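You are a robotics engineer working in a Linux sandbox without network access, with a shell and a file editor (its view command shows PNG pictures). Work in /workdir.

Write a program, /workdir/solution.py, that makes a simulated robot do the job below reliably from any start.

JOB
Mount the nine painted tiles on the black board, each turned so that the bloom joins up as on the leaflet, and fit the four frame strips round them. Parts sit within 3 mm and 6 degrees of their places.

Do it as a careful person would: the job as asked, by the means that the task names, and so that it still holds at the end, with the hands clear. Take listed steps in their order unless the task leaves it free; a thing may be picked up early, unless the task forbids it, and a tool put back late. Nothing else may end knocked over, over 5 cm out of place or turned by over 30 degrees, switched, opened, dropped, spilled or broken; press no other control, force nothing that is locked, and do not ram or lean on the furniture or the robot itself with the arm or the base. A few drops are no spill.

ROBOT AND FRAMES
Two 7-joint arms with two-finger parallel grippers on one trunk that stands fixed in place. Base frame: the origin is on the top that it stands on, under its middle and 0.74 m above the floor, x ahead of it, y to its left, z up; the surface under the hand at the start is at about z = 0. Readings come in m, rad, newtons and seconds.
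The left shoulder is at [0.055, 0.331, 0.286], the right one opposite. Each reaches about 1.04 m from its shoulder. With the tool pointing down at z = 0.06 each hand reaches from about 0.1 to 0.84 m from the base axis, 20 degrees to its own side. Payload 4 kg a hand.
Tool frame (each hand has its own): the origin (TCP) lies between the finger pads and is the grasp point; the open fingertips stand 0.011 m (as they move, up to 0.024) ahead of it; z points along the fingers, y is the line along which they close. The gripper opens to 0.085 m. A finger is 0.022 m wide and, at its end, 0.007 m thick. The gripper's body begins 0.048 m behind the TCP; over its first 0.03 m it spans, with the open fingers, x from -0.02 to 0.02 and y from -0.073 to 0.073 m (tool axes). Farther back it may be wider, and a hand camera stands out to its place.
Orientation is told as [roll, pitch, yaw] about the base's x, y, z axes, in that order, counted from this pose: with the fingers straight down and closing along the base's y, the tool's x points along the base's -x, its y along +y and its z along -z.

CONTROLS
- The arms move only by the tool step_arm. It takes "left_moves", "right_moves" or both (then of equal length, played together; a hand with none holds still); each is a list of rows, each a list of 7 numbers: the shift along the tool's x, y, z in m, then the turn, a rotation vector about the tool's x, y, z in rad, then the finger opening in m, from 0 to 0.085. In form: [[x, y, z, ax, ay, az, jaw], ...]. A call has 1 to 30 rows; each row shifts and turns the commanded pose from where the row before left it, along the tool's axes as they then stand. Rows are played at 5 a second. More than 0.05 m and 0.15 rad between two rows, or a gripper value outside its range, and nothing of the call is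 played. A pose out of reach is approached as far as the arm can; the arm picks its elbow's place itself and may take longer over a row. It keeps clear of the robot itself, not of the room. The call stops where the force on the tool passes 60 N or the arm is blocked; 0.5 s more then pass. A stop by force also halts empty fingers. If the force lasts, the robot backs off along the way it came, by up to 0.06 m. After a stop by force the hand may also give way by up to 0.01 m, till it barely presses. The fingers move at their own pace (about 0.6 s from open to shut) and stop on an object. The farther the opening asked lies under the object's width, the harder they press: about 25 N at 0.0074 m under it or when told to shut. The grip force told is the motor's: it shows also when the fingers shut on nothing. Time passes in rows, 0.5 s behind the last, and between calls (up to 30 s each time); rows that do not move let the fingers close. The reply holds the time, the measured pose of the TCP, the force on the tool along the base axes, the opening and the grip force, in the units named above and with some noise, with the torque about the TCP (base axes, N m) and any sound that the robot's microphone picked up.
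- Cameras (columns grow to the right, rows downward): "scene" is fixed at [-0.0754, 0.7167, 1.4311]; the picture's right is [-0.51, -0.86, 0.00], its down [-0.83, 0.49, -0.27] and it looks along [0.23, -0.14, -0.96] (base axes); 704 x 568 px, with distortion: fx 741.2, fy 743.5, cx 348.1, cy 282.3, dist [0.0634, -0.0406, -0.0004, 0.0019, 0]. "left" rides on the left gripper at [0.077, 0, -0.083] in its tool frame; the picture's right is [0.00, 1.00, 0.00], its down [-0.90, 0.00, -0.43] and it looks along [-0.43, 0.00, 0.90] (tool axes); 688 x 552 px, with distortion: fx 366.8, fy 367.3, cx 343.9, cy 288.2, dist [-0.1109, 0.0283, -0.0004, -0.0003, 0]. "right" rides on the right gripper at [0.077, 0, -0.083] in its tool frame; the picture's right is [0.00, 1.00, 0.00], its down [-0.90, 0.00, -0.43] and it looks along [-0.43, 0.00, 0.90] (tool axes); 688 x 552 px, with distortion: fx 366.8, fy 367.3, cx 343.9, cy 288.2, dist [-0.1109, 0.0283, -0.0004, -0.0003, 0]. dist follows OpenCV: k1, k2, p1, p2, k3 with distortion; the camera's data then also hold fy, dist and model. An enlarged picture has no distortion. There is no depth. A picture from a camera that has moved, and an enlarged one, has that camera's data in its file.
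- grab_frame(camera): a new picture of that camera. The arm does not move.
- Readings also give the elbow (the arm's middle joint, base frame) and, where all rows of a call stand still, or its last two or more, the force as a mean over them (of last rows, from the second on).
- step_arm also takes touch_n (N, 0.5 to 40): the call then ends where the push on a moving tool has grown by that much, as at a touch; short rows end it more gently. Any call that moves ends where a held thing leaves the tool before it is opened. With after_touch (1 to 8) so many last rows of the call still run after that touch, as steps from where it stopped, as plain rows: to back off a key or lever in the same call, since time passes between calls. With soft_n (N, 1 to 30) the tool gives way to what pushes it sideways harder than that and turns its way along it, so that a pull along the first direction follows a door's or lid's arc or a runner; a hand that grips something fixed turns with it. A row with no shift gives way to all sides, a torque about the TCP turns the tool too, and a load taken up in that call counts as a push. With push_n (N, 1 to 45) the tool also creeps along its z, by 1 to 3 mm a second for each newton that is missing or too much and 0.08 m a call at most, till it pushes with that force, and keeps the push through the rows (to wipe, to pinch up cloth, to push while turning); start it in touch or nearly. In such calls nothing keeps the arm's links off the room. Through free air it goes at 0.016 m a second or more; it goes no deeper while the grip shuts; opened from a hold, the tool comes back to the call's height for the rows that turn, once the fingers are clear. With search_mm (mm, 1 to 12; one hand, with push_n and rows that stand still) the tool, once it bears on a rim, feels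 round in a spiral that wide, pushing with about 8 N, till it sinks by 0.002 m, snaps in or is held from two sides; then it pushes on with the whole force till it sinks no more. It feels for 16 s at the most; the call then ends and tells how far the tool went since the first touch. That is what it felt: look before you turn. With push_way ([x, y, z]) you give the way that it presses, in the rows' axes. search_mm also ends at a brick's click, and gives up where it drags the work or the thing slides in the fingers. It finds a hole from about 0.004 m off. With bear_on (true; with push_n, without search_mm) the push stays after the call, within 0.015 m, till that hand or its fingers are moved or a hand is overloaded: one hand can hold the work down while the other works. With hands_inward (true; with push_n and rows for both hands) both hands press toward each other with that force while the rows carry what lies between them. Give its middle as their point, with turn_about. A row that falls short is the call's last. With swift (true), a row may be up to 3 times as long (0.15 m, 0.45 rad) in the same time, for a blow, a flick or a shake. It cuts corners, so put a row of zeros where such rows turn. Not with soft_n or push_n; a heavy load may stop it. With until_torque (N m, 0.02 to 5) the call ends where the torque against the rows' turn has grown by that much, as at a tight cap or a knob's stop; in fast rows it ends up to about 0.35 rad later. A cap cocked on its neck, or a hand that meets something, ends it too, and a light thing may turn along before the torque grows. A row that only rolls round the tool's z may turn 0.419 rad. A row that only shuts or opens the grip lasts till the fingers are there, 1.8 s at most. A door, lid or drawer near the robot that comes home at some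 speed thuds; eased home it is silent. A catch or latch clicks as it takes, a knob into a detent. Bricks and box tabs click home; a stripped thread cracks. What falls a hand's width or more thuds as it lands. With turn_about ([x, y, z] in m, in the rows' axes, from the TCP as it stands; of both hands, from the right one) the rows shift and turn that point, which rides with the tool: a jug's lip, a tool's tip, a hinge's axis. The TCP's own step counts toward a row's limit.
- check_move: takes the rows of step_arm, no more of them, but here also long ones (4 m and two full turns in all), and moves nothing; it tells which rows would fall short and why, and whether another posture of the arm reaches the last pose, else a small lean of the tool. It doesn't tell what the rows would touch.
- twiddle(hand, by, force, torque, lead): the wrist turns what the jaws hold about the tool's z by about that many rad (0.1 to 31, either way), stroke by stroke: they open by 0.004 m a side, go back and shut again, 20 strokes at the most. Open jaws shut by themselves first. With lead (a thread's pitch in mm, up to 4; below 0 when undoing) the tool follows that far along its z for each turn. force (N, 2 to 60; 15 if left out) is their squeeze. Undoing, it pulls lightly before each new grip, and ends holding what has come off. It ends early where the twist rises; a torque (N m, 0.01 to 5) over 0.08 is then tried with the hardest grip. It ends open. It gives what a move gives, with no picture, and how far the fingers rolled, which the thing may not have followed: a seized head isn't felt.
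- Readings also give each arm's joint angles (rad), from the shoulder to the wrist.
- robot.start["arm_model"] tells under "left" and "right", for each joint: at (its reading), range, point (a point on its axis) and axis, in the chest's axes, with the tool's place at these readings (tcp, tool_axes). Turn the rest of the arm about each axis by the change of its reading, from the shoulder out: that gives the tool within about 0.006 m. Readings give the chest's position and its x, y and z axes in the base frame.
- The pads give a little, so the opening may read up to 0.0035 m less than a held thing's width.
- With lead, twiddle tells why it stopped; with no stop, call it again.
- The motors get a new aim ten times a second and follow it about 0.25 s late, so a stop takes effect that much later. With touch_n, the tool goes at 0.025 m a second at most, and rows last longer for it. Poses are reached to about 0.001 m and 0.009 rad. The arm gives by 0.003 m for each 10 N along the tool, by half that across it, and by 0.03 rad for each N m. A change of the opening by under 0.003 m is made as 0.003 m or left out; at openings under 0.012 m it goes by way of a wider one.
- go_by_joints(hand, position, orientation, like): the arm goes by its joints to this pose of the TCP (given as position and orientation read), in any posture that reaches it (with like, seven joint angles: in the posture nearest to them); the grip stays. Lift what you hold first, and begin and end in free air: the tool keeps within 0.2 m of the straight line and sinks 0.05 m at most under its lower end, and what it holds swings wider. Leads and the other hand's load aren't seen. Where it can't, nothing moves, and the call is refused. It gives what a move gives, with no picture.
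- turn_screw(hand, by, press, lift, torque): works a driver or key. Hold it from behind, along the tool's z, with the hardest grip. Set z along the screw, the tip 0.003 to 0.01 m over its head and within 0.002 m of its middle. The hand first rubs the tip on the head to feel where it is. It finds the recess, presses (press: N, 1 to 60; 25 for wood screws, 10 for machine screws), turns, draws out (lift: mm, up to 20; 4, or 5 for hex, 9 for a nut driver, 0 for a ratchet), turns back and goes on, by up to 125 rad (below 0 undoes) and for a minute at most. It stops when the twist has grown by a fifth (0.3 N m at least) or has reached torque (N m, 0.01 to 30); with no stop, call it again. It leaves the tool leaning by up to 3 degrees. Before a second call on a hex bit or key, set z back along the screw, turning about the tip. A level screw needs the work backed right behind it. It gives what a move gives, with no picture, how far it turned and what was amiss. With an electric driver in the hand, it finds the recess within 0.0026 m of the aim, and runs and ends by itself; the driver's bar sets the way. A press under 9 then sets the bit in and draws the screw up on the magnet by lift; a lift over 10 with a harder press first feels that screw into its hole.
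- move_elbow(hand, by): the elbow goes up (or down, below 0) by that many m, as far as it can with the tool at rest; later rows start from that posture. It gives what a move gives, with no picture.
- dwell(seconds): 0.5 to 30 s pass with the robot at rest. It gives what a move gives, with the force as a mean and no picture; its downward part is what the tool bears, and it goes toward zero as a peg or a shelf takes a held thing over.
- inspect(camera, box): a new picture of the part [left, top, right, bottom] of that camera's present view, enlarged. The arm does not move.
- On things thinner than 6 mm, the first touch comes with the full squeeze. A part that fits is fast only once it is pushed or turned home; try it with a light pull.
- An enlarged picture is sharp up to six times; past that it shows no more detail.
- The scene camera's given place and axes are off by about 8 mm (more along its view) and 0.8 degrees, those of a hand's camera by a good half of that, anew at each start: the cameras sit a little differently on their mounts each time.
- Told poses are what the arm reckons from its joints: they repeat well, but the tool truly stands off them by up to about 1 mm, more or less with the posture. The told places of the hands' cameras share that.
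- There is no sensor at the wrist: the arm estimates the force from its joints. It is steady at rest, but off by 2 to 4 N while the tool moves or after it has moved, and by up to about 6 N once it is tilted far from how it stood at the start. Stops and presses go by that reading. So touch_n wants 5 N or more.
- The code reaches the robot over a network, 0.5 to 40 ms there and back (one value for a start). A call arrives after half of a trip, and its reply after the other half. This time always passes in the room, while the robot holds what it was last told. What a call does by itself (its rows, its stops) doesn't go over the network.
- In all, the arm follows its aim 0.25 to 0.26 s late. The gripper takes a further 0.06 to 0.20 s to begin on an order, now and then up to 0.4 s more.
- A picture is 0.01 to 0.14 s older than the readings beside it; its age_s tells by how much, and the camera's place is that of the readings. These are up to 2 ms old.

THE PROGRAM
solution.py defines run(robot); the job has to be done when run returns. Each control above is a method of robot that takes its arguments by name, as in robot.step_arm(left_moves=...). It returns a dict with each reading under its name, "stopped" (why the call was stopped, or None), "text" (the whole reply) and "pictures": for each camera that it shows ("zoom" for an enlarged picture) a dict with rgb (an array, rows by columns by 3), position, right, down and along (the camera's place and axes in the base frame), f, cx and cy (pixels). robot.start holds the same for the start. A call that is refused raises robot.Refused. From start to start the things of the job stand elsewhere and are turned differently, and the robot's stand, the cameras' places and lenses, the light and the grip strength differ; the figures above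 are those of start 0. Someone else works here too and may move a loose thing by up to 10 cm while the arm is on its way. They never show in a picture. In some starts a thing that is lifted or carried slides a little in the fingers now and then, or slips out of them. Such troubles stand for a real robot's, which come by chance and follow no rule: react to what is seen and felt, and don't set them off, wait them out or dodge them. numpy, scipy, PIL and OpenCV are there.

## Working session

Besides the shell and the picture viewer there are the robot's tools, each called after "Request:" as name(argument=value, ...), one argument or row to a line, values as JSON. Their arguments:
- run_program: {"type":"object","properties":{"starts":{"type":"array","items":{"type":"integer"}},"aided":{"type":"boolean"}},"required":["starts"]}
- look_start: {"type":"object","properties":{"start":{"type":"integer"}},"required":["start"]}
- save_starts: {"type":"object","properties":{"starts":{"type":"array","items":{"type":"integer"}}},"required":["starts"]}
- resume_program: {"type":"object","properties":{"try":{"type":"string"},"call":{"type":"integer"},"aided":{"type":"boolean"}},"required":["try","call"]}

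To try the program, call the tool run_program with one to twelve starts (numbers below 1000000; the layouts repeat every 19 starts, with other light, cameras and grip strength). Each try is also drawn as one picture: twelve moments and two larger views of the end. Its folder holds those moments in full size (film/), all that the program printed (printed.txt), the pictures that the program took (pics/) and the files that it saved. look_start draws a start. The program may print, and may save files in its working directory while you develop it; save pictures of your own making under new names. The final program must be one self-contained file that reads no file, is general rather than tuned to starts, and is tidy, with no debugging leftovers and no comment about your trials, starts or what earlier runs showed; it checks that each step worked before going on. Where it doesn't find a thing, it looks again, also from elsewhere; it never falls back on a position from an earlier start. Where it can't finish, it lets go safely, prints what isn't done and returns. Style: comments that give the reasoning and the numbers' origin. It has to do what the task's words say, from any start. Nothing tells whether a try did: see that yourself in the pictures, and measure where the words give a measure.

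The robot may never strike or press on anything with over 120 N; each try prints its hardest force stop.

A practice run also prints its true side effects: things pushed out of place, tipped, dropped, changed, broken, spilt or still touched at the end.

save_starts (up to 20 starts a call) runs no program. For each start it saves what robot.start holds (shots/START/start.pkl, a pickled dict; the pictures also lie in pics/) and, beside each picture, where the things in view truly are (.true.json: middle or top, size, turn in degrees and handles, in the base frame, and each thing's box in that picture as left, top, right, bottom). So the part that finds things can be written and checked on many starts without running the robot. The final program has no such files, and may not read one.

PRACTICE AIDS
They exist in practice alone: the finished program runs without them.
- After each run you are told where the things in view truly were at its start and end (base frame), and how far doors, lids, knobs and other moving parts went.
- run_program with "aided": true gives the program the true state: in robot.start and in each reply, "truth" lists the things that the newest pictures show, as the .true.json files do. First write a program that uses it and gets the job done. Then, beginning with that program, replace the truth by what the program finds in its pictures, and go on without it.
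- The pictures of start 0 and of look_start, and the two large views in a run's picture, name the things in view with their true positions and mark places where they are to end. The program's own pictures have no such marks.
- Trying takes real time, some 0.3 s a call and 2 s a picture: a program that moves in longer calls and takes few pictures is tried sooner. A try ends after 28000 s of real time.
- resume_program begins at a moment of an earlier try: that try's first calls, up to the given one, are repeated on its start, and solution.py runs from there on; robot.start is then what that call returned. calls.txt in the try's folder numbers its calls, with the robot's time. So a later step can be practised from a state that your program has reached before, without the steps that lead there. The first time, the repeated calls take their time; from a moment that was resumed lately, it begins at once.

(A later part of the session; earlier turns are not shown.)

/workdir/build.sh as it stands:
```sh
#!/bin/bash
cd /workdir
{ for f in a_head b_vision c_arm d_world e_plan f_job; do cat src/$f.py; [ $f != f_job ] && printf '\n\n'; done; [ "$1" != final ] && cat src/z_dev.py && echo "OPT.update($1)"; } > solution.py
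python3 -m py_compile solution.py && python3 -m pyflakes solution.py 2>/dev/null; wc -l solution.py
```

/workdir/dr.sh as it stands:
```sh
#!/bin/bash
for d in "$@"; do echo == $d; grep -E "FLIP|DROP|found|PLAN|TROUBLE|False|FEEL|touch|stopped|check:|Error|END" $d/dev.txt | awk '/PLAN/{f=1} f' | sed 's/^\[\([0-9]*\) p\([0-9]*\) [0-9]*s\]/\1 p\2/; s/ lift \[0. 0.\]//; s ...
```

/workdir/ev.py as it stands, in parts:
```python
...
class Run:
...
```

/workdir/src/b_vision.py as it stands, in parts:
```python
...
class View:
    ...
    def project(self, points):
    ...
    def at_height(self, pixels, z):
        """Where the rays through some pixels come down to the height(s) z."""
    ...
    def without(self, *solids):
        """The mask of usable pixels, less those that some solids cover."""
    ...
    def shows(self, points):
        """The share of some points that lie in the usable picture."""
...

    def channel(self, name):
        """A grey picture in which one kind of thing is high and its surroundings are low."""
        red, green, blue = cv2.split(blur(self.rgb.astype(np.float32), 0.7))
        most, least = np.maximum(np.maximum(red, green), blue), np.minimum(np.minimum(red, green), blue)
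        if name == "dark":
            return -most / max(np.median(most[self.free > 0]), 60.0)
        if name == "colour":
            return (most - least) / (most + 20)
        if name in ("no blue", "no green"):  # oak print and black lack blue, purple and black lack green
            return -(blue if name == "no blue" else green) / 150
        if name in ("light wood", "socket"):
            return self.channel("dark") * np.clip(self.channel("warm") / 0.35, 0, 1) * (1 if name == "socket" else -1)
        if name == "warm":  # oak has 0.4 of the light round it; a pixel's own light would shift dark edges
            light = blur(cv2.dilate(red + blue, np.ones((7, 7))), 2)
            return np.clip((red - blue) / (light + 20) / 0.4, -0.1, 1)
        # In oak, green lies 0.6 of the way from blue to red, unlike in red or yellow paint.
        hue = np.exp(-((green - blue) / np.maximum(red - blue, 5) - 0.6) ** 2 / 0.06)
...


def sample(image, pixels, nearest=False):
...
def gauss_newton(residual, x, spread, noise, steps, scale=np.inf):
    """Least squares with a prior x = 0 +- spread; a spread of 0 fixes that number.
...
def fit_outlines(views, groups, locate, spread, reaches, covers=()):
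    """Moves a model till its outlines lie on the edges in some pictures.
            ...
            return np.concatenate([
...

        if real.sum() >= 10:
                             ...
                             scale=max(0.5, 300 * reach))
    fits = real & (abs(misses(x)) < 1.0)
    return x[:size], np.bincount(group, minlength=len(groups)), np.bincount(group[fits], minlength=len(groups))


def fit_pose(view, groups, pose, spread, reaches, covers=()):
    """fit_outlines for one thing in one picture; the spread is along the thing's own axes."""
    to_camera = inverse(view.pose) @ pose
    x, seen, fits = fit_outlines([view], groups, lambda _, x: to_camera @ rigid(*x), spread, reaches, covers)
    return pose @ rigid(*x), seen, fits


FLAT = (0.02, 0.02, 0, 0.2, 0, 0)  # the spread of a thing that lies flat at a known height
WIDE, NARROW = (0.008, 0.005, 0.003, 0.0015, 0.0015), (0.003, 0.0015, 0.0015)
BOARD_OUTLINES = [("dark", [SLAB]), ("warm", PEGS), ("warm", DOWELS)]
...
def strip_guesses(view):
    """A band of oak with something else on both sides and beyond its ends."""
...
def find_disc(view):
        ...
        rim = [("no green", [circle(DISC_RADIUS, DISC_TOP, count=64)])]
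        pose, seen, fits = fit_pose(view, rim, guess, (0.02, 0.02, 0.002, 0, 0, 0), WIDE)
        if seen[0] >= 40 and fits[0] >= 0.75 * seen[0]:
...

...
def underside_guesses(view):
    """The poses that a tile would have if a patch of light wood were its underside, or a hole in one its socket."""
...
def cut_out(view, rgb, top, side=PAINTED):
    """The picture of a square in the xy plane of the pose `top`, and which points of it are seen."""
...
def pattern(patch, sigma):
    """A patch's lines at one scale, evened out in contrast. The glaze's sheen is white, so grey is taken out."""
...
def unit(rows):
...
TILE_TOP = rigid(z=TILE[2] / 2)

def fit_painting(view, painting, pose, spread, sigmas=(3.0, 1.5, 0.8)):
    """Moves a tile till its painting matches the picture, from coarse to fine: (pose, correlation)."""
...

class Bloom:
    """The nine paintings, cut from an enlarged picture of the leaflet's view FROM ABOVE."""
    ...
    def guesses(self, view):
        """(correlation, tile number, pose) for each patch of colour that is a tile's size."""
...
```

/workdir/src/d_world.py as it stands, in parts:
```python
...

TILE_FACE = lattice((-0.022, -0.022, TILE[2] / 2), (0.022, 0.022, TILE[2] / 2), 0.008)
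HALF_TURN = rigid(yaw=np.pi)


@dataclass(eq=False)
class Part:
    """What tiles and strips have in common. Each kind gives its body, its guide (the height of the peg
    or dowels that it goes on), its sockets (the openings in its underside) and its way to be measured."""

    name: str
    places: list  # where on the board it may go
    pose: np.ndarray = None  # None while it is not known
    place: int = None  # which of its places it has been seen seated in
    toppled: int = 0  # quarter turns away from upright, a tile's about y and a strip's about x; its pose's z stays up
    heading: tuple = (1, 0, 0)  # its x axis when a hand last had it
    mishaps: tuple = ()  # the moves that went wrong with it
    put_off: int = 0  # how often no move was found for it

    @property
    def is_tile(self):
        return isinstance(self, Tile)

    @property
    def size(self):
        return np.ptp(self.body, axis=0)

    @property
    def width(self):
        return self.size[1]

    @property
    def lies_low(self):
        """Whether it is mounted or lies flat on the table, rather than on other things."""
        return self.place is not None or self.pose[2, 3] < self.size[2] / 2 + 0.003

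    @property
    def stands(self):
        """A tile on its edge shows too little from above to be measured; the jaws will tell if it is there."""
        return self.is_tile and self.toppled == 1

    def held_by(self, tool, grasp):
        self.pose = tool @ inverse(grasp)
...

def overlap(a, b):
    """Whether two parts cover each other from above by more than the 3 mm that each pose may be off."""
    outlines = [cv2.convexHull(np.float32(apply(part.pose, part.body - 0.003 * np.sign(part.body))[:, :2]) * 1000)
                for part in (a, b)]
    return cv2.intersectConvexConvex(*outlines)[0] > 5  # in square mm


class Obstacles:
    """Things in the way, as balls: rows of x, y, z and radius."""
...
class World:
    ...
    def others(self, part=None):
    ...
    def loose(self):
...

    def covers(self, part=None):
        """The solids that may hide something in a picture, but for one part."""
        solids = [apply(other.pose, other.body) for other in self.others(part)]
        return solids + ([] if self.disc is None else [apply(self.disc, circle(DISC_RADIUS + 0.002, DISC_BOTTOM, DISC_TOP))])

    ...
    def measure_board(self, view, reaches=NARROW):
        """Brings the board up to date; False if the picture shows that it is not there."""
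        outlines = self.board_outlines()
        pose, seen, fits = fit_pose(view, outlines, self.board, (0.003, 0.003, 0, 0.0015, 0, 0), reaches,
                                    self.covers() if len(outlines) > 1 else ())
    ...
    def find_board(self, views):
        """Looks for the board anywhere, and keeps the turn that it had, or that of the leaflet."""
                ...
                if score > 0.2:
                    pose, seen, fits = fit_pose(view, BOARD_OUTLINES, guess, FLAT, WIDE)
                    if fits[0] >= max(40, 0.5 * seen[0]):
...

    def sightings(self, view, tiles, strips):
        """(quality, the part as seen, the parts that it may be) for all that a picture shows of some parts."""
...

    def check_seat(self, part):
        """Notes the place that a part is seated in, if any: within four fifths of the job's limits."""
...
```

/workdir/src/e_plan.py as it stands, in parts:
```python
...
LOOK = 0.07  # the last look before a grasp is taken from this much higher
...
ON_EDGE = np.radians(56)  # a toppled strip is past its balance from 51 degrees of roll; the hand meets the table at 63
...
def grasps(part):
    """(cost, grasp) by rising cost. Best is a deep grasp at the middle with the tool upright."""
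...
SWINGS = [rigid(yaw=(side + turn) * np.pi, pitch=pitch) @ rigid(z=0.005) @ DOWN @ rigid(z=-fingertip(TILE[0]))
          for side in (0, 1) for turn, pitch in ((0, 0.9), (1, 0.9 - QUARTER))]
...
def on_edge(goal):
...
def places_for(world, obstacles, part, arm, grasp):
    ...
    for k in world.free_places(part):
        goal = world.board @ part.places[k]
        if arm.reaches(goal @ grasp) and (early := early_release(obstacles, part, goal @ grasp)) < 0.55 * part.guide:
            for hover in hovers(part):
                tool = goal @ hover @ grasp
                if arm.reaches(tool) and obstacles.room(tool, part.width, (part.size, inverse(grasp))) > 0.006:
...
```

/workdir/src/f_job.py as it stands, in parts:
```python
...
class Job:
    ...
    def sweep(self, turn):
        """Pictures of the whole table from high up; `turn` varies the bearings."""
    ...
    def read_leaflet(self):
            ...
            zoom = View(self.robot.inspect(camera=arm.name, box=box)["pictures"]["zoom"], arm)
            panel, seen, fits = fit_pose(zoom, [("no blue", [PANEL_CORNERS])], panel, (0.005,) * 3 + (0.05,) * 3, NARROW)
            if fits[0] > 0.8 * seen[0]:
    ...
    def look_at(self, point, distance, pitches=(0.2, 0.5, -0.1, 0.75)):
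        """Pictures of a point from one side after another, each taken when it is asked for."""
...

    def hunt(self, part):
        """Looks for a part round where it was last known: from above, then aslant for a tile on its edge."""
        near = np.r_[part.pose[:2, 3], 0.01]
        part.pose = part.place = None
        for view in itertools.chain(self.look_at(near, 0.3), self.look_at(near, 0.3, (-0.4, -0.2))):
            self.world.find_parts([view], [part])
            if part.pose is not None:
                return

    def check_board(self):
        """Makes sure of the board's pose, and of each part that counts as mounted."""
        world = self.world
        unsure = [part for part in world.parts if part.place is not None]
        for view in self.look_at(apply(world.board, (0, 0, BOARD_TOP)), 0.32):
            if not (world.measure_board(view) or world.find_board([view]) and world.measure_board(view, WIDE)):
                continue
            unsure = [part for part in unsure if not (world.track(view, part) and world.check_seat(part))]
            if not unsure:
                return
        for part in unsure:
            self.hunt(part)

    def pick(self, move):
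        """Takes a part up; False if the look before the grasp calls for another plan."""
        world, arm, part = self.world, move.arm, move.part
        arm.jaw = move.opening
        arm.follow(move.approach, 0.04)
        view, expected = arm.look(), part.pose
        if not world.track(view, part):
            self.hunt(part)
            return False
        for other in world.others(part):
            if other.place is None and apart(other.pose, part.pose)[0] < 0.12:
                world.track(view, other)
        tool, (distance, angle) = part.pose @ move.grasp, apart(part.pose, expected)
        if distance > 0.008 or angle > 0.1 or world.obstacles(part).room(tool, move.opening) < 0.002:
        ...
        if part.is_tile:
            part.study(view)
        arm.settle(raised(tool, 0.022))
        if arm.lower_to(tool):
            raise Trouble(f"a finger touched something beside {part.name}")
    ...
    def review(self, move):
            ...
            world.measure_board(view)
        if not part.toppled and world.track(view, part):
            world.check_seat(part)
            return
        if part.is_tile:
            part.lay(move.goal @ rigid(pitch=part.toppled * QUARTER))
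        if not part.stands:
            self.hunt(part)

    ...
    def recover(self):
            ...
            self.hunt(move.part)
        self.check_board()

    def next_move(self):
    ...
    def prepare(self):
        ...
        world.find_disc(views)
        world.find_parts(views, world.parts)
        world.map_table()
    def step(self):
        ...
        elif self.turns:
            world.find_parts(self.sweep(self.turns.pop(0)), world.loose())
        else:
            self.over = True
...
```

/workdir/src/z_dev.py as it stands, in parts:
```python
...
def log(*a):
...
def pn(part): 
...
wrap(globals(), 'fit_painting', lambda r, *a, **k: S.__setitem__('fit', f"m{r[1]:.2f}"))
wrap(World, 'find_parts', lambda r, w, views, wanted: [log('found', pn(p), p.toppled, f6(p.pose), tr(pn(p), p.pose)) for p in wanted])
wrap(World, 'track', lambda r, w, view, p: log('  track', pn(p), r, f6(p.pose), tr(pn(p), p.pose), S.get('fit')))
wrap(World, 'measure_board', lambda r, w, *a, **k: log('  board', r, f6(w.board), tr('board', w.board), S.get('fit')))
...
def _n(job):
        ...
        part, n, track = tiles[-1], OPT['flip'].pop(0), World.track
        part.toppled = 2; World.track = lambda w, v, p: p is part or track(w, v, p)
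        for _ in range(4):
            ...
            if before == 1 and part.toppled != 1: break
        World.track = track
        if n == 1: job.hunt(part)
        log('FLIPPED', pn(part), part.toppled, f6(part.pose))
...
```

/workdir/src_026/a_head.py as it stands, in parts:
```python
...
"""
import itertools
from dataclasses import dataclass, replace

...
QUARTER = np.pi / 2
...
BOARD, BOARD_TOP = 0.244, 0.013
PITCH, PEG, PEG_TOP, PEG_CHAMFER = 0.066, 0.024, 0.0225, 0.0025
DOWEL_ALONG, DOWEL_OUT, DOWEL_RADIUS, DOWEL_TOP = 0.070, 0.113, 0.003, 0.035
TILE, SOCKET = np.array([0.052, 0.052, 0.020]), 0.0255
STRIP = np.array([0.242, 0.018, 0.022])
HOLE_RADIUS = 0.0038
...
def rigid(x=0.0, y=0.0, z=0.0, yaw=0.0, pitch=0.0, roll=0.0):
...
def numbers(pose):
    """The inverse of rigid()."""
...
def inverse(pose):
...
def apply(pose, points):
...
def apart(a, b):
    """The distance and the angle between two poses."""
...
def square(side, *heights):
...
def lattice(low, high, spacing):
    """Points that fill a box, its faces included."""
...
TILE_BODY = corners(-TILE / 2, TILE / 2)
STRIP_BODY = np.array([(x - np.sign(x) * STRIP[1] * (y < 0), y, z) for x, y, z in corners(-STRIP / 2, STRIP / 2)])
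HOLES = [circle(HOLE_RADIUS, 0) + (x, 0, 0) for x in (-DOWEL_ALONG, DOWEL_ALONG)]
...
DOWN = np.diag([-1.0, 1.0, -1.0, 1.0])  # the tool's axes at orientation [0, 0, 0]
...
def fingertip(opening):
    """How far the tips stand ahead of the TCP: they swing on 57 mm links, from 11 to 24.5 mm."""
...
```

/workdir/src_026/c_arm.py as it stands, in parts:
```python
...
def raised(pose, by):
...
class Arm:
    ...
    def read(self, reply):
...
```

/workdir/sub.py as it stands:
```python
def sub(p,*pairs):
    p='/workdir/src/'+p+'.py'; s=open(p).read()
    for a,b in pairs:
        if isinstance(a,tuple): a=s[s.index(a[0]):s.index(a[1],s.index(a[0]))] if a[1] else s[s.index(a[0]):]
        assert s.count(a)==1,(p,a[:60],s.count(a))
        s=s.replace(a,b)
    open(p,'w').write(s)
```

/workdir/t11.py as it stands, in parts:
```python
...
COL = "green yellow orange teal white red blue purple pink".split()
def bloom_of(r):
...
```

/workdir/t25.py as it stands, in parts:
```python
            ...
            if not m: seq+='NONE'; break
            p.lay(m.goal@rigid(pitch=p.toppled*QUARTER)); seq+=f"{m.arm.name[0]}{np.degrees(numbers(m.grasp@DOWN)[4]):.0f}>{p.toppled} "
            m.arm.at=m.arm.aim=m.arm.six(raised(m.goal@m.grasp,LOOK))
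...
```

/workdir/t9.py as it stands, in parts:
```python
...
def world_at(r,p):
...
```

```bash
cd /workdir && cp -r src src_027 && python3 - <<'E'
from sub import sub
import re
sub('a_head',('import itertools\n','import functools\nimport itertools\n'))
sub('b_vision',
('''    def channel(self, name):
''','''    @functools.lru_cache(maxsize=24)
    def channel(self, name):
'''),
('''def fit_pose(view, groups, pose, spread, reaches, covers=()):
    """fit_outlines for one thing in one picture; the spread is along the thing's own axes."""
    to_camera = inverse(view.pose) @ pose
    x, seen, fits = fit_outlines([view], groups, lambda _, x: to_camera @ rigid(*x), spread, reaches, covers)
''','''def fit_pose(views, groups, pose, spread, reaches, covers=()):
    """fit_outlines for a thing's pose; the spread is along the thing's own axes."""
    to_camera = {view: inverse(view.pose) @ pose for view in views}
    x, seen, fits = fit_outlines(views, groups, lambda view, x: to_camera[view] @ rigid(*x), spread, reaches, covers)
'''),
('''    fits = real & (abs(misses(x)) < 1.0)
''','''    fits = real & (abs(misses(x)) < (1.0 if len(views) == 1 else 1.5))  # the arm's poses agree to 1 mm only
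'''),
('fit_pose(view, rim,','fit_pose([view], rim,'),
(('def fit_painting(','class Bloom'),'''def fit_painting(views, painting, pose, spread):
    """Moves a tile till its painting matches some pictures, from coarse to fine: (pose, mean correlation)."""
    images, x = [view.rgb.astype(np.float32) for view in views], np.zeros(6)
    for sigma in (3.0, 1.5, 0.8):
        wanted = unit(pattern(painting, sigma).ravel())

        def misses(x):
            patches = [cut_out(view, rgb, pose @ TILE_TOP @ rigid(*x)) for view, rgb in zip(views, images)]
            return np.concatenate([unit(pattern(patch, sigma).ravel()) - wanted for patch in patches])

        x = gauss_newton(misses, x, spread, 0.05, 5)
    return pose @ TILE_TOP @ rigid(*x) @ inverse(TILE_TOP), 1 - (misses(x) ** 2).sum() / (2 * len(views))


'''))
sub('d_world',
(('TILE_FACE = ','def overlap('),'''HALF_TURN = rigid(yaw=np.pi)
LEVELS = (0, 0.012, 0.024, 0.036)  # a fallen part lies on the table, the board, its pegs or what is mounted


@dataclass(eq=False)
class Part:
    """What tiles and strips have in common.

    Each kind gives its body, its guide (the height of the peg or dowels that it goes on), its sockets
    (the openings in its underside), its forms (the ways to lie that look much alike) and its measure.
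    """

    name: str
    places: list  # where on the board it may go
    pose: np.ndarray = None  # None while it is not known
    place: int = None  # which of its places it has been seen seated in
    toppled: int = 0  # quarter turns away from upright, a tile's about y and a strip's about x; its pose's z stays up
    sure: bool = False  # whether its pose is better known than one more picture could tell
    heading: tuple = (0, 0, 0)  # its x axis when a hand last had it
    mishaps: tuple = ()  # the moves that went wrong with it
    put_off: int = 0  # how often no move was found for it

    @property
    def is_tile(self):
        return isinstance(self, Tile)

    @property
    def size(self):
        return np.ptp(self.body, axis=0)

    @property
    def width(self):
        return self.size[1]

    @property
    def lies_low(self):
        """Whether it lies flat on the table, rather than on other things."""
        return self.pose[2, 3] < self.size[2] / 2 + 0.003

    def held_by(self, tool, grasp):
        self.pose = tool @ inverse(grasp)
        self.heading = self.pose[:3, 0]

    def on_level(self, view, level):
        """Its pose, moved along a picture's line of sight till it lies on a level."""
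        middle = view.at_height(view.project(self.pose[None, :3, 3]), level + self.size[2] / 2)[0]
        return rigid(*middle, *numbers(self.pose)[3:])

    def locate(self, views, covers, fallen):
        """(quality, a copy of it) as some pictures show it near its pose; quality 0 if it is not there.

        A fallen part may lie on any level and lean in any way. Any other has kept its height.
        """
        found = [(0, self)]
        for bonus, form in self.forms(fallen):
            for start in [form.on_level(views[0], level) for level in LEVELS] if fallen else [form.pose]:
                quality, pose = form.measure(views, start, form.leaning if fallen else FLAT, covers)
                if pose[2, 3] > form.size[2] / 2 - 0.006:  # not sunk into the table
                    found.append((quality * bonus, replace(form, pose=pose)))
        return max(found, key=lambda entry: entry[0])

    def grasp_in(self, view, grasp):
        """A grasp as a picture of the held part shows it now.

        Between the pads a part can only slide, and turn about the line along which they close.
        """
        across = abs(grasp[1, 1]) > 0.5
        spread = (0.01, 0.001, 0.01, 0.01, 0.2, 0.01) if across else (0.001, 0.01, 0.01, 0.01, 0.01, 0.2)
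        for down, along in itertools.product((0, 0.005, 0.01), (0, 0.006, -0.006)):
            guess = rigid(z=-down) @ view.tool @ rigid(along) @ inverse(grasp)
            quality, pose = self.measure([view], guess, spread, (), held=True)
            if quality:
                return inverse(pose) @ view.tool
        return grasp


@dataclass(eq=False)
class Tile(Part):
    painting: np.ndarray = None

    guide, sockets = PEG_TOP - BOARD_TOP, [(0, 0, -TILE[2] / 2)]
    leaning = (0.02, 0.02, 0.02, 0.2, 0.2, 0.2)

    @property
    def body(self):
        return apply(rigid(pitch=self.toppled * QUARTER), TILE_BODY)

    def forms(self, fallen):
        return [(1, self)]

    def lay(self, pose):
        """Takes a pose whose z is the way that the painting faces, be that up, aside or down."""
        self.toppled = round(np.arccos(np.clip(pose[2, 2], -1, 1)) / QUARTER)
        self.pose = max((pose @ rigid(yaw=k * QUARTER, pitch=-self.toppled * QUARTER) for k in range(4)),
                        key=lambda upright: upright[2, 2])

    def measure(self, views, pose, spread, covers, held=False):
        """(quality, pose) from a guess: by the painting, or by the underside if it has toppled."""
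        face = rigid(pitch=self.toppled * QUARTER + np.pi) @ TILE_TOP if self.toppled else TILE_TOP
        points = apply(pose @ face, lattice((-0.022, -0.022, 0), (0.022, 0.022, 0), 0.008))
        views = [view for view in views if held or view.shows(points) > 0.9
                 and unit_height(apply(inverse(pose @ face), view.pose[:3, 3])) > 0.3]
        if not views:
            return 0, pose
        if self.toppled:
            outlines = [("light wood", [apply(face, square(TILE[0], 0))]), ("socket", [apply(face, square(SOCKET, 0))])]
            pose, seen, fits = fit_pose(views, outlines, pose, spread, WIDE, covers)
            match = np.prod(fits / np.maximum(seen, (20, 10)))
            return match * (match > 0.8), pose  # other wood reaches 0.7
        pose, match = fit_painting(views, self.painting, pose, spread)
        # Other things match by up to 0.4. The finest lines are lost from afar, and between pictures.
        close = len(views) == 1 and apart(views[0].pose, pose)[0] < 0.35
        return match * (match > (0.7 if close else 0.55)), pose

    def study(self, view):
        """A close picture gives the painting more truly than the leaflet, unless the glaze shines."""
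        if not self.sure and self.measure([view], self.pose, FLAT, ())[0] > 0.9:
            self.painting = cut_out(view, view.rgb.astype(np.float32), self.pose @ TILE_TOP)


def unit_height(vector):
    return vector[2] / np.linalg.norm(vector)


class Strip(Part):
    guide, sockets = DOWEL_TOP - BOARD_TOP, [(x, 0, -STRIP[2] / 2) for x in (-DOWEL_ALONG, DOWEL_ALONG)]
    leaning = (0.02, 0.02, 0.02, 0.2, 0.2, 0.03)

    @property
    def body(self):
        return apply(rigid(roll=self.toppled * QUARTER), STRIP_BODY)

    def forms(self, fallen):
        """(bonus, form). Only the mitres tell which way round it lies, and a frame hides them.

        On its side it looks the same both ways round, so it is taken to have kept its heading.
        """
        kept, turned = sorted((self.pose, self.pose @ HALF_TURN), key=lambda pose: -pose[:3, 0] @ self.heading)
        forms = [(1.02, replace(self, pose=kept, toppled=0))]
        if fallen or self.lies_low:
            forms += [(1, replace(self, pose=turned, toppled=0))]
        return forms + [(1, replace(self, pose=kept, toppled=side)) for side in (1, -1) if fallen]

    def measure(self, views, pose, spread, covers, held=False):
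        """(quality, pose) from a guess. The holes prove its place along its length; a toppled strip has none on top."""
        outlines = [("warm", [self.body]), ("dark", [hole + (0, 0, self.size[2] / 2) for hole in HOLES])]
        for _ in range(3):
            pose, seen, fits = fit_pose(views, outlines, pose, spread, WIDE, covers)
            outline, holes = fits / np.maximum(seen, (65, 12))  # a hole has 16 points; too little in view is no proof
            if outline < 0.6:
                break
            if outline * holes > 0.45:  # other wood reaches 0.35
                return fits.sum() * (not self.toppled), pose
            slid = self.slid(views[0], pose, covers)
            if apart(slid, pose)[0] < 0.005:
                return fits[0] * bool(self.toppled and outline > 0.75 and seen[1] >= 8), pose
            pose = slid
        return 0, pose

    def slid(self, view, pose, covers):
        """A pose, shifted along the strip's length to where it best covers the oak in view."""
        top = pose @ rigid(z=self.size[2] / 2)
        along, shifts = np.arange(-0.22, 0.22, 0.001), np.arange(-0.08, 0.08, 0.001)
        line = view.project(apply(top, np.outer(along, (1, 0, 0))))[None]
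        oak = (sample(view.channel("warm"), line)[0] / 0.4 - 1).clip(-1, 1)
        ends = apply(inverse(top), view.at_height(view.project(apply(pose, self.body)), top[2, 3]))[:, 0]
        x = along - shifts[:, None]
        wood = (x > ends.min()) & (x < ends.max()) & (abs(abs(x) - DOWEL_ALONG) >= HOLE_RADIUS * (not self.toppled))
        covered = wood @ (oak * sample(view.without(*covers), line, nearest=True)[0])
        return pose @ rigid(shifts[(covered - abs(shifts)).argmax()])


'''),
('''    def covers(self, part=None):
        """The solids that may hide something in a picture, but for one part."""
        solids = [apply(other.pose, other.body) for other in self.others(part)]
''','''    def covers(self, part=None, fallen=False):
        """The solids that may hide something in a picture, but for one part. What falls lies over the mounted tiles."""
        solids = [apply(other.pose, other.body) for other in self.others(part)
                  if not (fallen and other.is_tile and other.place is not None)]
'''),
('fit_pose(view, outlines, self.board','fit_pose([view], outlines, self.board'),
('fit_pose(view, BOARD_OUTLINES','fit_pose([view], BOARD_OUTLINES'),
(('    def sightings(','    def check_seat('),'''    def guesses(self, view, tiles, strips, fallen):
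        """(a part as it might lie, the parts that it may be) for all in a picture that looks like some parts."""
        for likeness, number, pose in self.bloom.guesses(view) if tiles else []:
            if likeness > 0.4 and (tile := self.parts[number]) in tiles:
                yield replace(tile, pose=pose, toppled=0), [tile]
        for pose in underside_guesses(view) if tiles and fallen else []:
            (tile := replace(tiles[0])).lay(pose)
            if tile.toppled:
                yield tile, tiles
        for score, pose in strip_guesses(view) if strips else []:
            if score > 0.2:
                yield replace(strips[0], pose=raised(pose, STRIP[2] / 2), toppled=0), strips

    def find_parts(self, views, wanted, fallen):
        """Looks for some parts anywhere in some pictures; the surest sightings claim their spots first."""
        for part in wanted:
            part.pose, part.place, part.sure = None, None, False
        tiles, strips = [part for part in wanted if part.is_tile], [part for part in wanted if not part.is_tile]
        found, covers = [], self.covers(fallen=fallen)
        for view in views:
            for guess, parts in self.guesses(view, tiles, strips, fallen):
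                quality, seen = guess.locate([view], covers, fallen)
                if quality:
                    found.append(((bool(seen.toppled), not view.arm.calibrated, -quality), seen, parts))
        for _, seen, parts in sorted(found, key=lambda entry: entry[0]):
            part = next((part for part in parts if part.pose is None), None)
            if part and not any(seen.is_tile == other.is_tile and coincide(seen, other) for other in self.others()):
                part.pose, part.toppled = seen.pose, seen.toppled

    def track(self, views, part, fallen=False):
        """Measures a part again where it was; False if it is not seen there."""
        quality, seen = part.locate(views, self.covers(part, fallen), fallen)
        part.pose, part.toppled = seen.pose, seen.toppled
        return bool(quality)

'''),
(('def overlap(','class Obstacles'),'''def overlap(a, b):
    """The share of one part that another covers from above, less the 3 mm that each pose may be off."""
    outlines = [cv2.convexHull(np.float32(apply(part.pose, part.body - 0.003 * np.sign(part.body))[:, :2]) * 1000)
                for part in (a, b)]
    return cv2.intersectConvexConvex(*outlines)[0] / cv2.contourArea(outlines[0])


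'''),
('if part and not any(seen.is_tile == other.is_tile and coincide(seen, other) for other in self.others()):',
 'if part and not any(seen.is_tile == other.is_tile and overlap(seen, other) > 0.2 and abs(seen.pose[2, 3] - other.pose[2, 3]) < 0.012 for other in self.others()):'))
sub('e_plan',
('''        goal = world.board @ part.places[k]
''','''        goal = world.board @ part.places[k]
        if any(overlap(replace(part, pose=goal), other) for other in world.others(part) if other.place is None):
            continue
'''))
sub('f_job',
('fit_pose(zoom,','fit_pose([zoom],'),
(('    def hunt(self','    def pick(self'),'''    def hunt(self, part):
        """Looks for a part round where it was last known: from above, then aslant for a tile on its edge.

        One picture leaves its height in doubt, so it is then measured from all sides at once.
        """
        world, near = self.world, np.r_[part.pose[:2, 3], 0.01]
        for view in itertools.chain(self.look_at(near, 0.3), self.look_at(near, 0.3, (-0.4, -0.2))):
            world.find_parts([view], [part], fallen=True)
            if part.pose is not None:
                views = [view, *itertools.islice(self.look_at(part.pose[:3, 3], 0.28), 4)]
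                part.sure = world.track(views, part, fallen=True)
                if part.sure:
                    world.check_seat(part)
                    return
        part.pose = part.place = None

    def check_board(self, mounted=()):
        """Makes sure of the board's pose, and of the seats of some parts."""
        world = self.world
        for view in self.look_at(apply(world.board, (0, 0, BOARD_TOP)), 0.32):
            if not (world.measure_board(view) or world.find_board([view]) and world.measure_board(view, WIDE)):
                continue
            mounted = [part for part in mounted if not (world.track([view], part) and world.check_seat(part))]
            if not mounted:
                return
        for part in mounted:
            self.hunt(part)

'''),
('''        if not world.track(view, part):
            self.hunt(part)
            return False
        for other in world.others(part):
            if other.place is None and apart(other.pose, part.pose)[0] < 0.12:
                world.track(view, other)
''','''        if not (part.sure or world.track([view], part)):
            self.hunt(part)
            return False
        for other in world.others(part):
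            if other.place is None and not other.sure and apart(other.pose, part.pose)[0] < 0.12:
                world.track([view], other)
'''),
('''            part.study(view)
''','''            part.study(view)
        part.sure = False
'''),
('''        if not part.toppled and world.track(view, part):
            world.check_seat(part)
            return
        if part.is_tile:
            part.lay(move.goal @ rigid(pitch=part.toppled * QUARTER))
        if not part.stands:
''','''        if not part.toppled and world.track([view], part) and (move.place is None or world.check_seat(part)):
            return
        if part.is_tile:
            part.lay(move.goal @ rigid(pitch=part.toppled * QUARTER))
            part.sure = part.toppled == 1  # on its edge it shows too little from above; the jaws will tell
        if not part.sure:
'''),
('world.find_parts(views, world.parts)','world.find_parts(views, world.parts, fallen=False)'),
('''            self.check_board()
            self.over''','''            self.check_board(world.parts)
            self.over'''),
('''            world.find_parts(self.sweep(self.turns.pop(0)), world.loose())
''','''            world.find_parts(self.sweep(self.turns.pop(0)), world.loose(), fallen=True)
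            for part in world.loose():
                if part.pose is not None:
                    self.hunt(part)
'''))
sub('z_dev',
("lambda r, w, views, wanted: [log('found'","lambda r, w, views, wanted, fallen: [log('sighted' if fallen else 'found'"),
("lambda r, w, view, p: log('  track', pn(p), r,","lambda r, w, views, p, fallen=False: log('found3d' if fallen else '  track', pn(p), r, p.toppled,"),
("World.track = lambda w, v, p: p is part or track(w, v, p)","part.sure = True"),
("        World.track = track\n",""))
E
./build.sh; cat t19.py; grep -n "stands" src/*.py
```

```text
1817 solution.py
# initial survey: strips found vs truth
from t9 import *
from t11 import bloom_of
for key in sys.argv[1:]:
    r=Run(key); ps=sorted(r.looks); pb=[e['p'] for e in r.ev if e['tag']=='bloom'][0]
    w=world_at(r,[p for p in ps if p>pb][0]); w.bloom=bloom_of(r)
    n=int(open(r.dir+'/dev.txt').read().split('survey ')[1].split()[0])
    views=[r.view(p) for p in ps[:n]]; T={}
    for p in ps[:n]:
        for t in r.looks[p]['truth'] or []:
            if 'strip' in t['name']: T[tuple(t['centre'])]=t
    for s in w.parts[:9]: s.pose=None
    t0=time.time(); w.find_parts(views,w.parts[9:]); out=[]
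    for s in w.parts[9:]:
        if s.pose is None: out.append(None); continue
        t=min(T.values(),key=lambda t:np.linalg.norm(s.pose[:3,3]-t['centre']))
        out.append((s.toppled,f6(inverse(rigid(*t['centre'],np.radians(t['yaw'])))@s.pose)))
    print(key,round(time.time()-t0),*out)
src/d_world.py:254:            beyond = rigid(0.22, -0.225, yaw=-QUARTER) @ PANEL_ON_CARD  # that kit's leaflet stands behind it
src/f_job.py:252:        """Lets a strip that stands on its edge lean on the lower finger, and draws that finger from under it."""
```

```bash
cd /workdir && python3 - <<'E'
from sub import sub
sub('d_world',
('''        found = [(0, self)]
        for bonus, form in self.forms(fallen):
''','''        found, views = [(0, self)], [view for view in views if self.is_shown(view)]
        for bonus, form in self.forms(fallen) if views else []:
'''),
('self.measure([view], guess, spread, (), held=True)','self.measure([view], guess, spread, ())'),
(('    def measure(self, views, pose, spread, covers, held=False):\n        """(quality, pose) from a guess: by','            pose, seen, fits = fit_pose(views, outlines, pose, spread, WIDE, covers)\n            match'),
'''    @property
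    def face(self):
        """The side that it is told by: the painting, or else the underside."""
        return rigid(pitch=self.toppled * QUARTER + np.pi * bool(self.toppled)) @ TILE_TOP

    def is_shown(self, view):
        face = self.pose @ self.face
        camera = apply(inverse(face), view.pose[:3, 3])
        return camera[2] > 0.3 * np.linalg.norm(camera) and view.shows(apply(face, TILE_FACE)) > 0.9

    def measure(self, views, pose, spread, covers):
        """(quality, pose) from some pictures, starting at a guess; quality 0 if it is not there."""
        if self.toppled:
            outlines = [(name, [apply(self.face, square(side, 0))]) for name, side in (("light wood", TILE[0]), ("socket", SOCKET))]
'''),
('''def unit_height(vector):
    return vector[2] / np.linalg.norm(vector)


''',''),
('HALF_TURN = rigid','TILE_FACE = lattice((-0.022, -0.022, 0), (0.022, 0.022, 0), 0.008)\nHALF_TURN = rigid'),
('''    def measure(self, views, pose, spread, covers, held=False):
        """(quality, pose) from a guess. The''','''    def is_shown(self, view):
        return view.shows(apply(self.pose, lattice(-STRIP / 2, STRIP / 2, 0.03))) > 0.2

    def measure(self, views, pose, spread, covers):
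        """As for a tile. The'''),
('''        part.pose, part.toppled = seen.pose, seen.toppled
        return bool(quality)''','''        part.pose, part.toppled, part.heading = seen.pose, seen.toppled, seen.pose[:3, 0]
        return bool(quality)'''),
("heading: tuple = (0, 0, 0)  # its x axis when a hand last had it","heading: tuple = (0, 0, 0)  # its x axis when it was last measured or held"))
E
./build.sh; cat > t19.py <<'E'
# initial survey: parts found vs truth
from t9 import *
from t11 import bloom_of,COL
for key in sys.argv[1:]:
    r=Run(key); ps=sorted(r.looks); pb=[e['p'] for e in r.ev if e['tag']=='bloom'][0]
    w=world_at(r,[p for p in ps if p>pb][0]); w.bloom=bloom_of(r)
    n=int(open(r.dir+'/dev.txt').read().split('survey ')[1].split()[0])
    views=[r.view(p) for p in ps[:n]]; T={}
    for p in ps[:n]:
        for t in r.looks[p]['truth'] or []: T[tuple(t['centre'])]=t
    t0=time.time(); w.find_parts(views,w.parts,False); out=[]
    for k,s in enumerate(w.parts):
        if s.pose is None: out.append('NONE'); continue
        t=min([t for t in T.values() if (COL[k]+' bloom' if k<9 else 'strip') in t['name']],key=lambda t:np.linalg.norm(s.pose[:3,3]-t['centre']))
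        d=numbers(inverse(rigid(*t['centre'],np.radians(t['yaw'])))@s.pose); out.append('%.0f/%.0f'%(np.linalg.norm(d[:3])*1e3,abs(np.degrees(d[3]))))
    print(key,round(time.time()-t0),*out,flush=True)
E
ls runs | tr '\n' ' '; A=$(for d in runs/01[5-9]* runs/02*; do [ -f $d/ev.pkl ] && grep -q leaflet $d/dev.txt && basename $d; done); echo; echo $A | wc -w; (python3 t19.py $(echo "$A" | awk 'NR%2==0') > /tmp/a.txt 2>&1 &) ; python3 t19.py $(echo "$A" | awk 'NR%2==1'); sleep 10; cat /tmp/a.txt
```

```text
1821 solution.py
002_start7 003_start7 004_start7 005_start7 006_start0 006_start1 007_start104 007_start126 007_start146 007_start167 007_start22 007_start43 007_start63 007_start84 008_start7 009_start7 010_start7 011_start7 012_start7 013_start7 014_start7 015_start7 016_start190 016_start193 016_start199 016_start202 017_start190 018_start209 018_start212 018_start218 018_start222 020_start212 020_start221 020_start224 020_start226 021_start229 021_start235 022_start235 023_start235 024_start235 025_start235 026_start236 026_start238 027_start241 027_start243 
18
015_start7 26 3/0 3/0 1/1 1/0 3/0 2/0 2/1 2/0 2/0 3/1 0/0 1/0 2/0
016_start193 29 2/0 1/0 1/0 1/1 1/1 1/0 2/1 1/0 1/1 3/0 3/1 2/0 1/1
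016_start202 25 3/1 2/1 4/1 7/1 4/1 3/0 3/0 4/1 1/0 1/1 2/0 0/1 1/0
018_start218 23 3/0 1/0 1/1 1/0 2/1 3/0 1/1 2/1 2/0 0/0 0/1 2/0 1/1
020_start212 21 1/0 1/0 0/0 0/0 1/1 1/0 1/0 1/1 1/0 1/0 1/0 2/0 1/0
020_start224 25 2/0 2/0 2/0 1/0 1/0 1/0 1/0 1/1 1/0 2/0 1/0 2/0 2/1
021_start229 29 1/0 1/0 2/0 1/0 1/0 1/0 1/0 0/0 0/0 2/0 1/0 1/0 1/0
026_start236 26 1/0 1/1 1/0 1/1 1/0 1/0 1/0 1/0 1/0 0/0 1/0 2/0 2/0
027_start241 32 1/0 1/0 1/0 1/0 1/0 1/0 2/0 0/0 1/0 1/0 1/0 1/0 0/0
016_start190 27 1/0 2/1 1/0 1/0 0/0 1/0 1/0 0/1 1/0 0/0 0/0 0/0 1/1
016_start199 31 2/0 1/1 2/0 2/1 1/0 1/1 2/1 1/1 1/0 3/0 2/0 1/1 2/0
018_start209 25 1/1 1/1 1/0 1/0 0/0 1/1 1/0 1/1 0/1 0/0 1/0 1/0 1/0
018_start222 22 1/0 1/0 1/0 2/0 0/0 1/1 1/0 1/1 1/1 1/0 1/0 0/0 1/0
020_start221 23 2/0 2/0 2/1 2/0 1/0 2/1 2/0 3/0 2/0 2/0 2/0 2/0 2/0
020_start226 29 1/0 1/0 2/0 2/0 1/0 1/0 1/1 1/0 1/1 1/0 0/0 1/0 3/0
021_start235 28 1/1 1/0 2/0 2/0 1/0 1/0 1/0 0/0 1/0 2/0 2/0 1/0 1/0
026_start238 28 1/0 1/0 1/1 2/0 1/0 1/0 2/1 1/0 1/0 0/0 1/0 1/0 0/0
027_start243 33 1/0 1/0 1/0 1/0 1/0 1/0 1/0 1/0 1/0 1/0 2/0 1/0 0/1
```

```bash
cd /workdir && python3 - <<'E'
from sub import sub
sub('e_plan',
(('SWINGS = [','def on_edge('),'''SWINGS = [rigid(yaw=(side + turn) * QUARTER, pitch=pitch) @ rigid(z=0.005) @ DOWN @ rigid(z=-fingertip(TILE[0]))
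          for side in (0, 2, 1, 3) for turn, pitch in ((0, 0.9), (2, 0.9 - QUARTER))]


def righted(part, grasp):
    """How one move turns a toppled part: a strip onto its edge, a tile by the quarter that the hand swings over."""
    x, y = np.round(grasp[:2, 2])
    return rigid(pitch=x * QUARTER, roll=-y * QUARTER) if part.is_tile else rigid(roll=-part.toppled * ON_EDGE)


'''),
('''        if part.is_tile and part.toppled:  # the next swing has to fit there as well
            tools += [raised(spot @ swing, z) for swing in SWINGS for z in (TILE[2] / 2, LOOK + TILE[0] / 2)]
''','''        if part.is_tile and (tile := part.laid(goal)).toppled == 1:  # the next swing has to fit there as well
            tools += [raised(tile.pose @ swing, z) for swing in SWINGS[:4] for z in (-0.016, LOOK)]
'''),
('''    grips = [(0, swing) for swing in SWINGS[:2 * part.toppled]] if righting and part.is_tile else grasps(part)''',
'''    swings = [(0, swing) for swing in (SWINGS if part.toppled == 2 else SWINGS[:2])]
    grips = swings if righting and part.is_tile else grasps(part)'''))
sub('d_world',
(('    def lay(self','    @property\n    def face'),'''    def laid(self, pose):
        """A copy of it in a pose whose z may point up, aside or down."""
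        pose = pose @ rigid(pitch=self.toppled * QUARTER)
        toppled = round(np.arccos(np.clip(pose[2, 2], -1, 1)) / QUARTER)
        poses = [pose @ rigid(yaw=k * QUARTER, pitch=-toppled * QUARTER) for k in range(4)]
        return replace(self, toppled=toppled, pose=max(poses, key=lambda upright: upright[2, 2]))

'''),
('''            (tile := replace(tiles[0])).lay(pose)
            if tile.toppled:
''','''            if (tile := replace(tiles[0], toppled=0).laid(pose)).toppled:
'''))
sub('f_job',
('''        if part.is_tile:
            part.lay(move.goal @ rigid(pitch=part.toppled * QUARTER))
            part.sure = part.toppled == 1  # on its edge it shows too little from above; the jaws will tell
        if not part.sure:
            self.hunt(part)
''','''        if part.is_tile and (tile := part.laid(move.goal)).toppled == 1:
            part.pose, part.toppled, part.sure = tile.pose, 1, True  # it shows too little from above; the jaws will tell
        else:
            self.hunt(part)
'''))
E
sed -i 's/p.lay(m.goal@rigid(pitch=p.toppled\*QUARTER));/q=p.laid(m.goal); p.pose,p.toppled=q.pose,q.toppled;/' t25.py
sed -i 's/"FLIP|DROP|found/"FLIP|DROP|found|sighted/' dr.sh
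./build.sh "strip=7, modes=['board','board','part'], rolls=[0,0,0,1.0,-1.0], rest=.6, tile=2"; (python3 t25.py 0 1 > /tmp/a.txt 2>&1 &) ; python3 t25.py 5 6 ; sleep 15; cat /tmp/a.txt
```

```text
1822 solution.py
5 | r-38>1 r-38>0 (14s) | l52>1 l52>0 (10s) | l52>1 l52>0 (12s) | l52>1 l52>0 (10s)
6 | r-0>2 l-38>1 l-38>0 (19s) | l-0>2 l52>1 l52>0 (24s) | l52>1 l52>0 (14s) | l52>1 l52>0 (16s)
(leaflet guessed) 0 | l52>1 l52>0 (9s) | l52>1 l52>0 (8s) | l52>1 l52>0 (8s) | l52>1 l52>0 (9s)
1 | r-0>2 r-38>1 r-38>0 (20s) | r-0>2 r-38>1 r-38>0 (20s) | r-38>1 r-38>0 (20s) | r52>1 r52>0 (17s)
```

Request:
run_program(
  starts=[245,248],
  aided=true,
)

```text
start 245: the program ran to its end; ended at 3438 s after 2057 calls; force stops 0; side effects: none; picture: runs/028_start245/film.png
truly, at the start (base frame, m): black mounting board middle [0.397, -0.002, 0.018], turned -97.0 degrees; blue bloom tile middle [0.169, 0.374, 0.01], turned 98.0 degrees; purple bloom tile middle [0.567, 0.278, 0.01], turned 36.0 degrees; pink bloom tile middle [0.336, 0.321, 0.01], turned 72.0 degrees; teal bloom tile middle [0.316, 0.191, 0.01], turned 28.0 degrees; white bloom tile middle [0.452, 0.223, 0.01], turned -32.0 degrees; red bloom tile middle [0.075, 0.192, 0.01], turned -82.0 degrees; green bloom tile middle [0.215, 0.24, 0.01], turned -147.0 degrees; yellow bloom tile middle [0.536, 0.427, 0.01], turned -48.0 degrees; orange bloom tile middle [0.197, -0.026, 0.01], turned 13.0 degrees; oak frame strip middle [0.257, -0.176, 0.011], turned -1.0 degrees; oak frame strip middle [0.306, -0.245, 0.011], turned -179.0 degrees; oak frame strip middle [0.266, -0.285, 0.011], turned 1.0 degrees; oak frame strip middle [0.386, -0.383, 0.011], turned 155.0 degrees; leaflet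 middle [0.673, -0.048, 0.133], turned -94.0 degrees
truly, at the end (base frame, m): black mounting board middle [0.397, -0.002, 0.018], turned -97.0 degrees; blue bloom tile middle [0.339, 0.072, 0.023], turned -96.0 degrees; purple bloom tile middle [0.332, 0.005, 0.023], turned -97.0 degrees; pink bloom tile middle [0.324, -0.06, 0.023], turned -96.0 degrees; teal bloom tile middle [0.405, 0.063, 0.023], turned -96.0 degrees; white bloom tile middle [0.396, -0.002, 0.023], turned -97.0 degrees; red bloom tile middle [0.389, -0.068, 0.023], turned -96.0 degrees; green bloom tile middle [0.47, 0.056, 0.023], turned -97.0 degrees; yellow bloom tile middle [0.462, -0.01, 0.023], turned -96.0 degrees; orange bloom tile middle [0.455, -0.074, 0.023], turned -96.0 degrees; oak frame strip middle [0.284, 0.01, 0.024], turned 83.0 degrees; oak frame strip middle [0.385, -0.114, 0.024], turned 174.0 degrees; oak frame strip middle [0.41, 0.11, 0.024], turned -7.0 degrees; oak frame strip middle [0.449, 0.023, 0.04], turned 174.0 degrees; painted clock face middle [0.358, -0.535, 0.048], turned -90.0 degrees; face rest middle [0.358, -0.535, 0.023], turned -90.0 degrees
Trouble: induced drop
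Trouble: induced drop
Trouble: the left arm did not arrive: stopped in row 8 (left hand): the held thing left the tool; the commanded pose is now the measured one
Trouble: the left arm did not arrive: stopped in row 21 (left hand): the held thing left the tool; the commanded pose is now the measured one
Trouble: induced drop
Trouble: induced drop
Trouble: induced drop
Trouble: the right arm did not arrive: stopped in row 5 (right hand): the held thing left the tool; the commanded pose is now the measured one
Trouble: induced drop
Trouble: induced drop
Trouble: induced drop
Trouble: induced drop
Not done: frame strip 4 is not mounted.

start 248: the program ran to its end; ended at 1144 s after 792 calls; force stops 0; side effects: none; picture: runs/028_start248/film.png
truly, at the start (base frame, m): black mounting board middle [0.328, -0.137, 0.018], turned -89.0 degrees; blue bloom tile middle [0.307, 0.242, 0.01], turned 162.0 degrees; purple bloom tile middle [0.343, 0.061, 0.01], turned 51.0 degrees; pink bloom tile middle [0.37, 0.334, 0.01], turned 35.0 degrees; teal bloom tile middle [0.565, 0.283, 0.01], turned 100.0 degrees; white bloom tile middle [0.08, -0.082, 0.01], turned 104.0 degrees; red bloom tile middle [0.253, 0.062, 0.01], turned -72.0 degrees; green bloom tile middle [0.242, 0.339, 0.01], turned 138.0 degrees; yellow bloom tile middle [0.418, 0.227, 0.01], turned 93.0 degrees; orange bloom tile middle [0.061, 0.172, 0.01], turned 55.0 degrees; oak frame strip middle [0.304, -0.301, 0.011], turned -1.0 degrees; oak frame strip middle [0.341, -0.348, 0.011], turned -180.0 degrees; oak frame strip middle [0.32, -0.396, 0.011], turned 1.0 degrees; oak frame strip middle [0.197, -0.49, 0.011], turned 152.0 degrees; leaflet middle [0.6, -0.054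, 0.133], turned -98.0 degrees
truly, at the end (base frame, m): black mounting board middle [0.328, -0.137, 0.018], turned -89.0 degrees; blue bloom tile middle [0.26, -0.072, 0.023], turned -89.0 degrees; purple bloom tile middle [0.261, -0.138, 0.023], turned -89.0 degrees; pink bloom tile middle [0.262, -0.203, 0.023], turned -90.0 degrees; teal bloom tile middle [0.326, -0.071, 0.023], turned -89.0 degrees; white bloom tile middle [0.328, -0.137, 0.023], turned -90.0 degrees; red bloom tile middle [0.329, -0.203, 0.023], turned -89.0 degrees; green bloom tile middle [0.392, -0.07, 0.023], turned -89.0 degrees; yellow bloom tile middle [0.393, -0.136, 0.023], turned -89.0 degrees; orange bloom tile middle [0.394, -0.202, 0.023], turned -89.0 degrees; oak frame strip middle [0.33, -0.25, 0.024], turned -179.0 degrees; oak frame strip middle [0.441, -0.135, 0.024], turned -89.0 degrees; oak frame strip middle [0.326, -0.024, 0.024], turned 1.0 degrees; oak frame strip middle [0.214, -0.139, 0.024], turned 91.0 degrees; painted clock face middle [0.308, -0.635, 0.048], turned -90.0 degrees; face rest middle [0.308, -0.635, 0.023], turned -90.0 degrees
Trouble: induced drop
Trouble: induced drop
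Trouble: the right arm did not arrive: stopped in row 5 (right hand): the held thing left the tool; the commanded pose is now the measured one
Trouble: the jaws did not close on the tile for row 2, column 3
Trouble: induced drop
Trouble: induced drop
Trouble: the right arm did not arrive: stopped in row 5 (right hand): the held thing left the tool; the commanded pose is now the measured one
Trouble: induced drop
```

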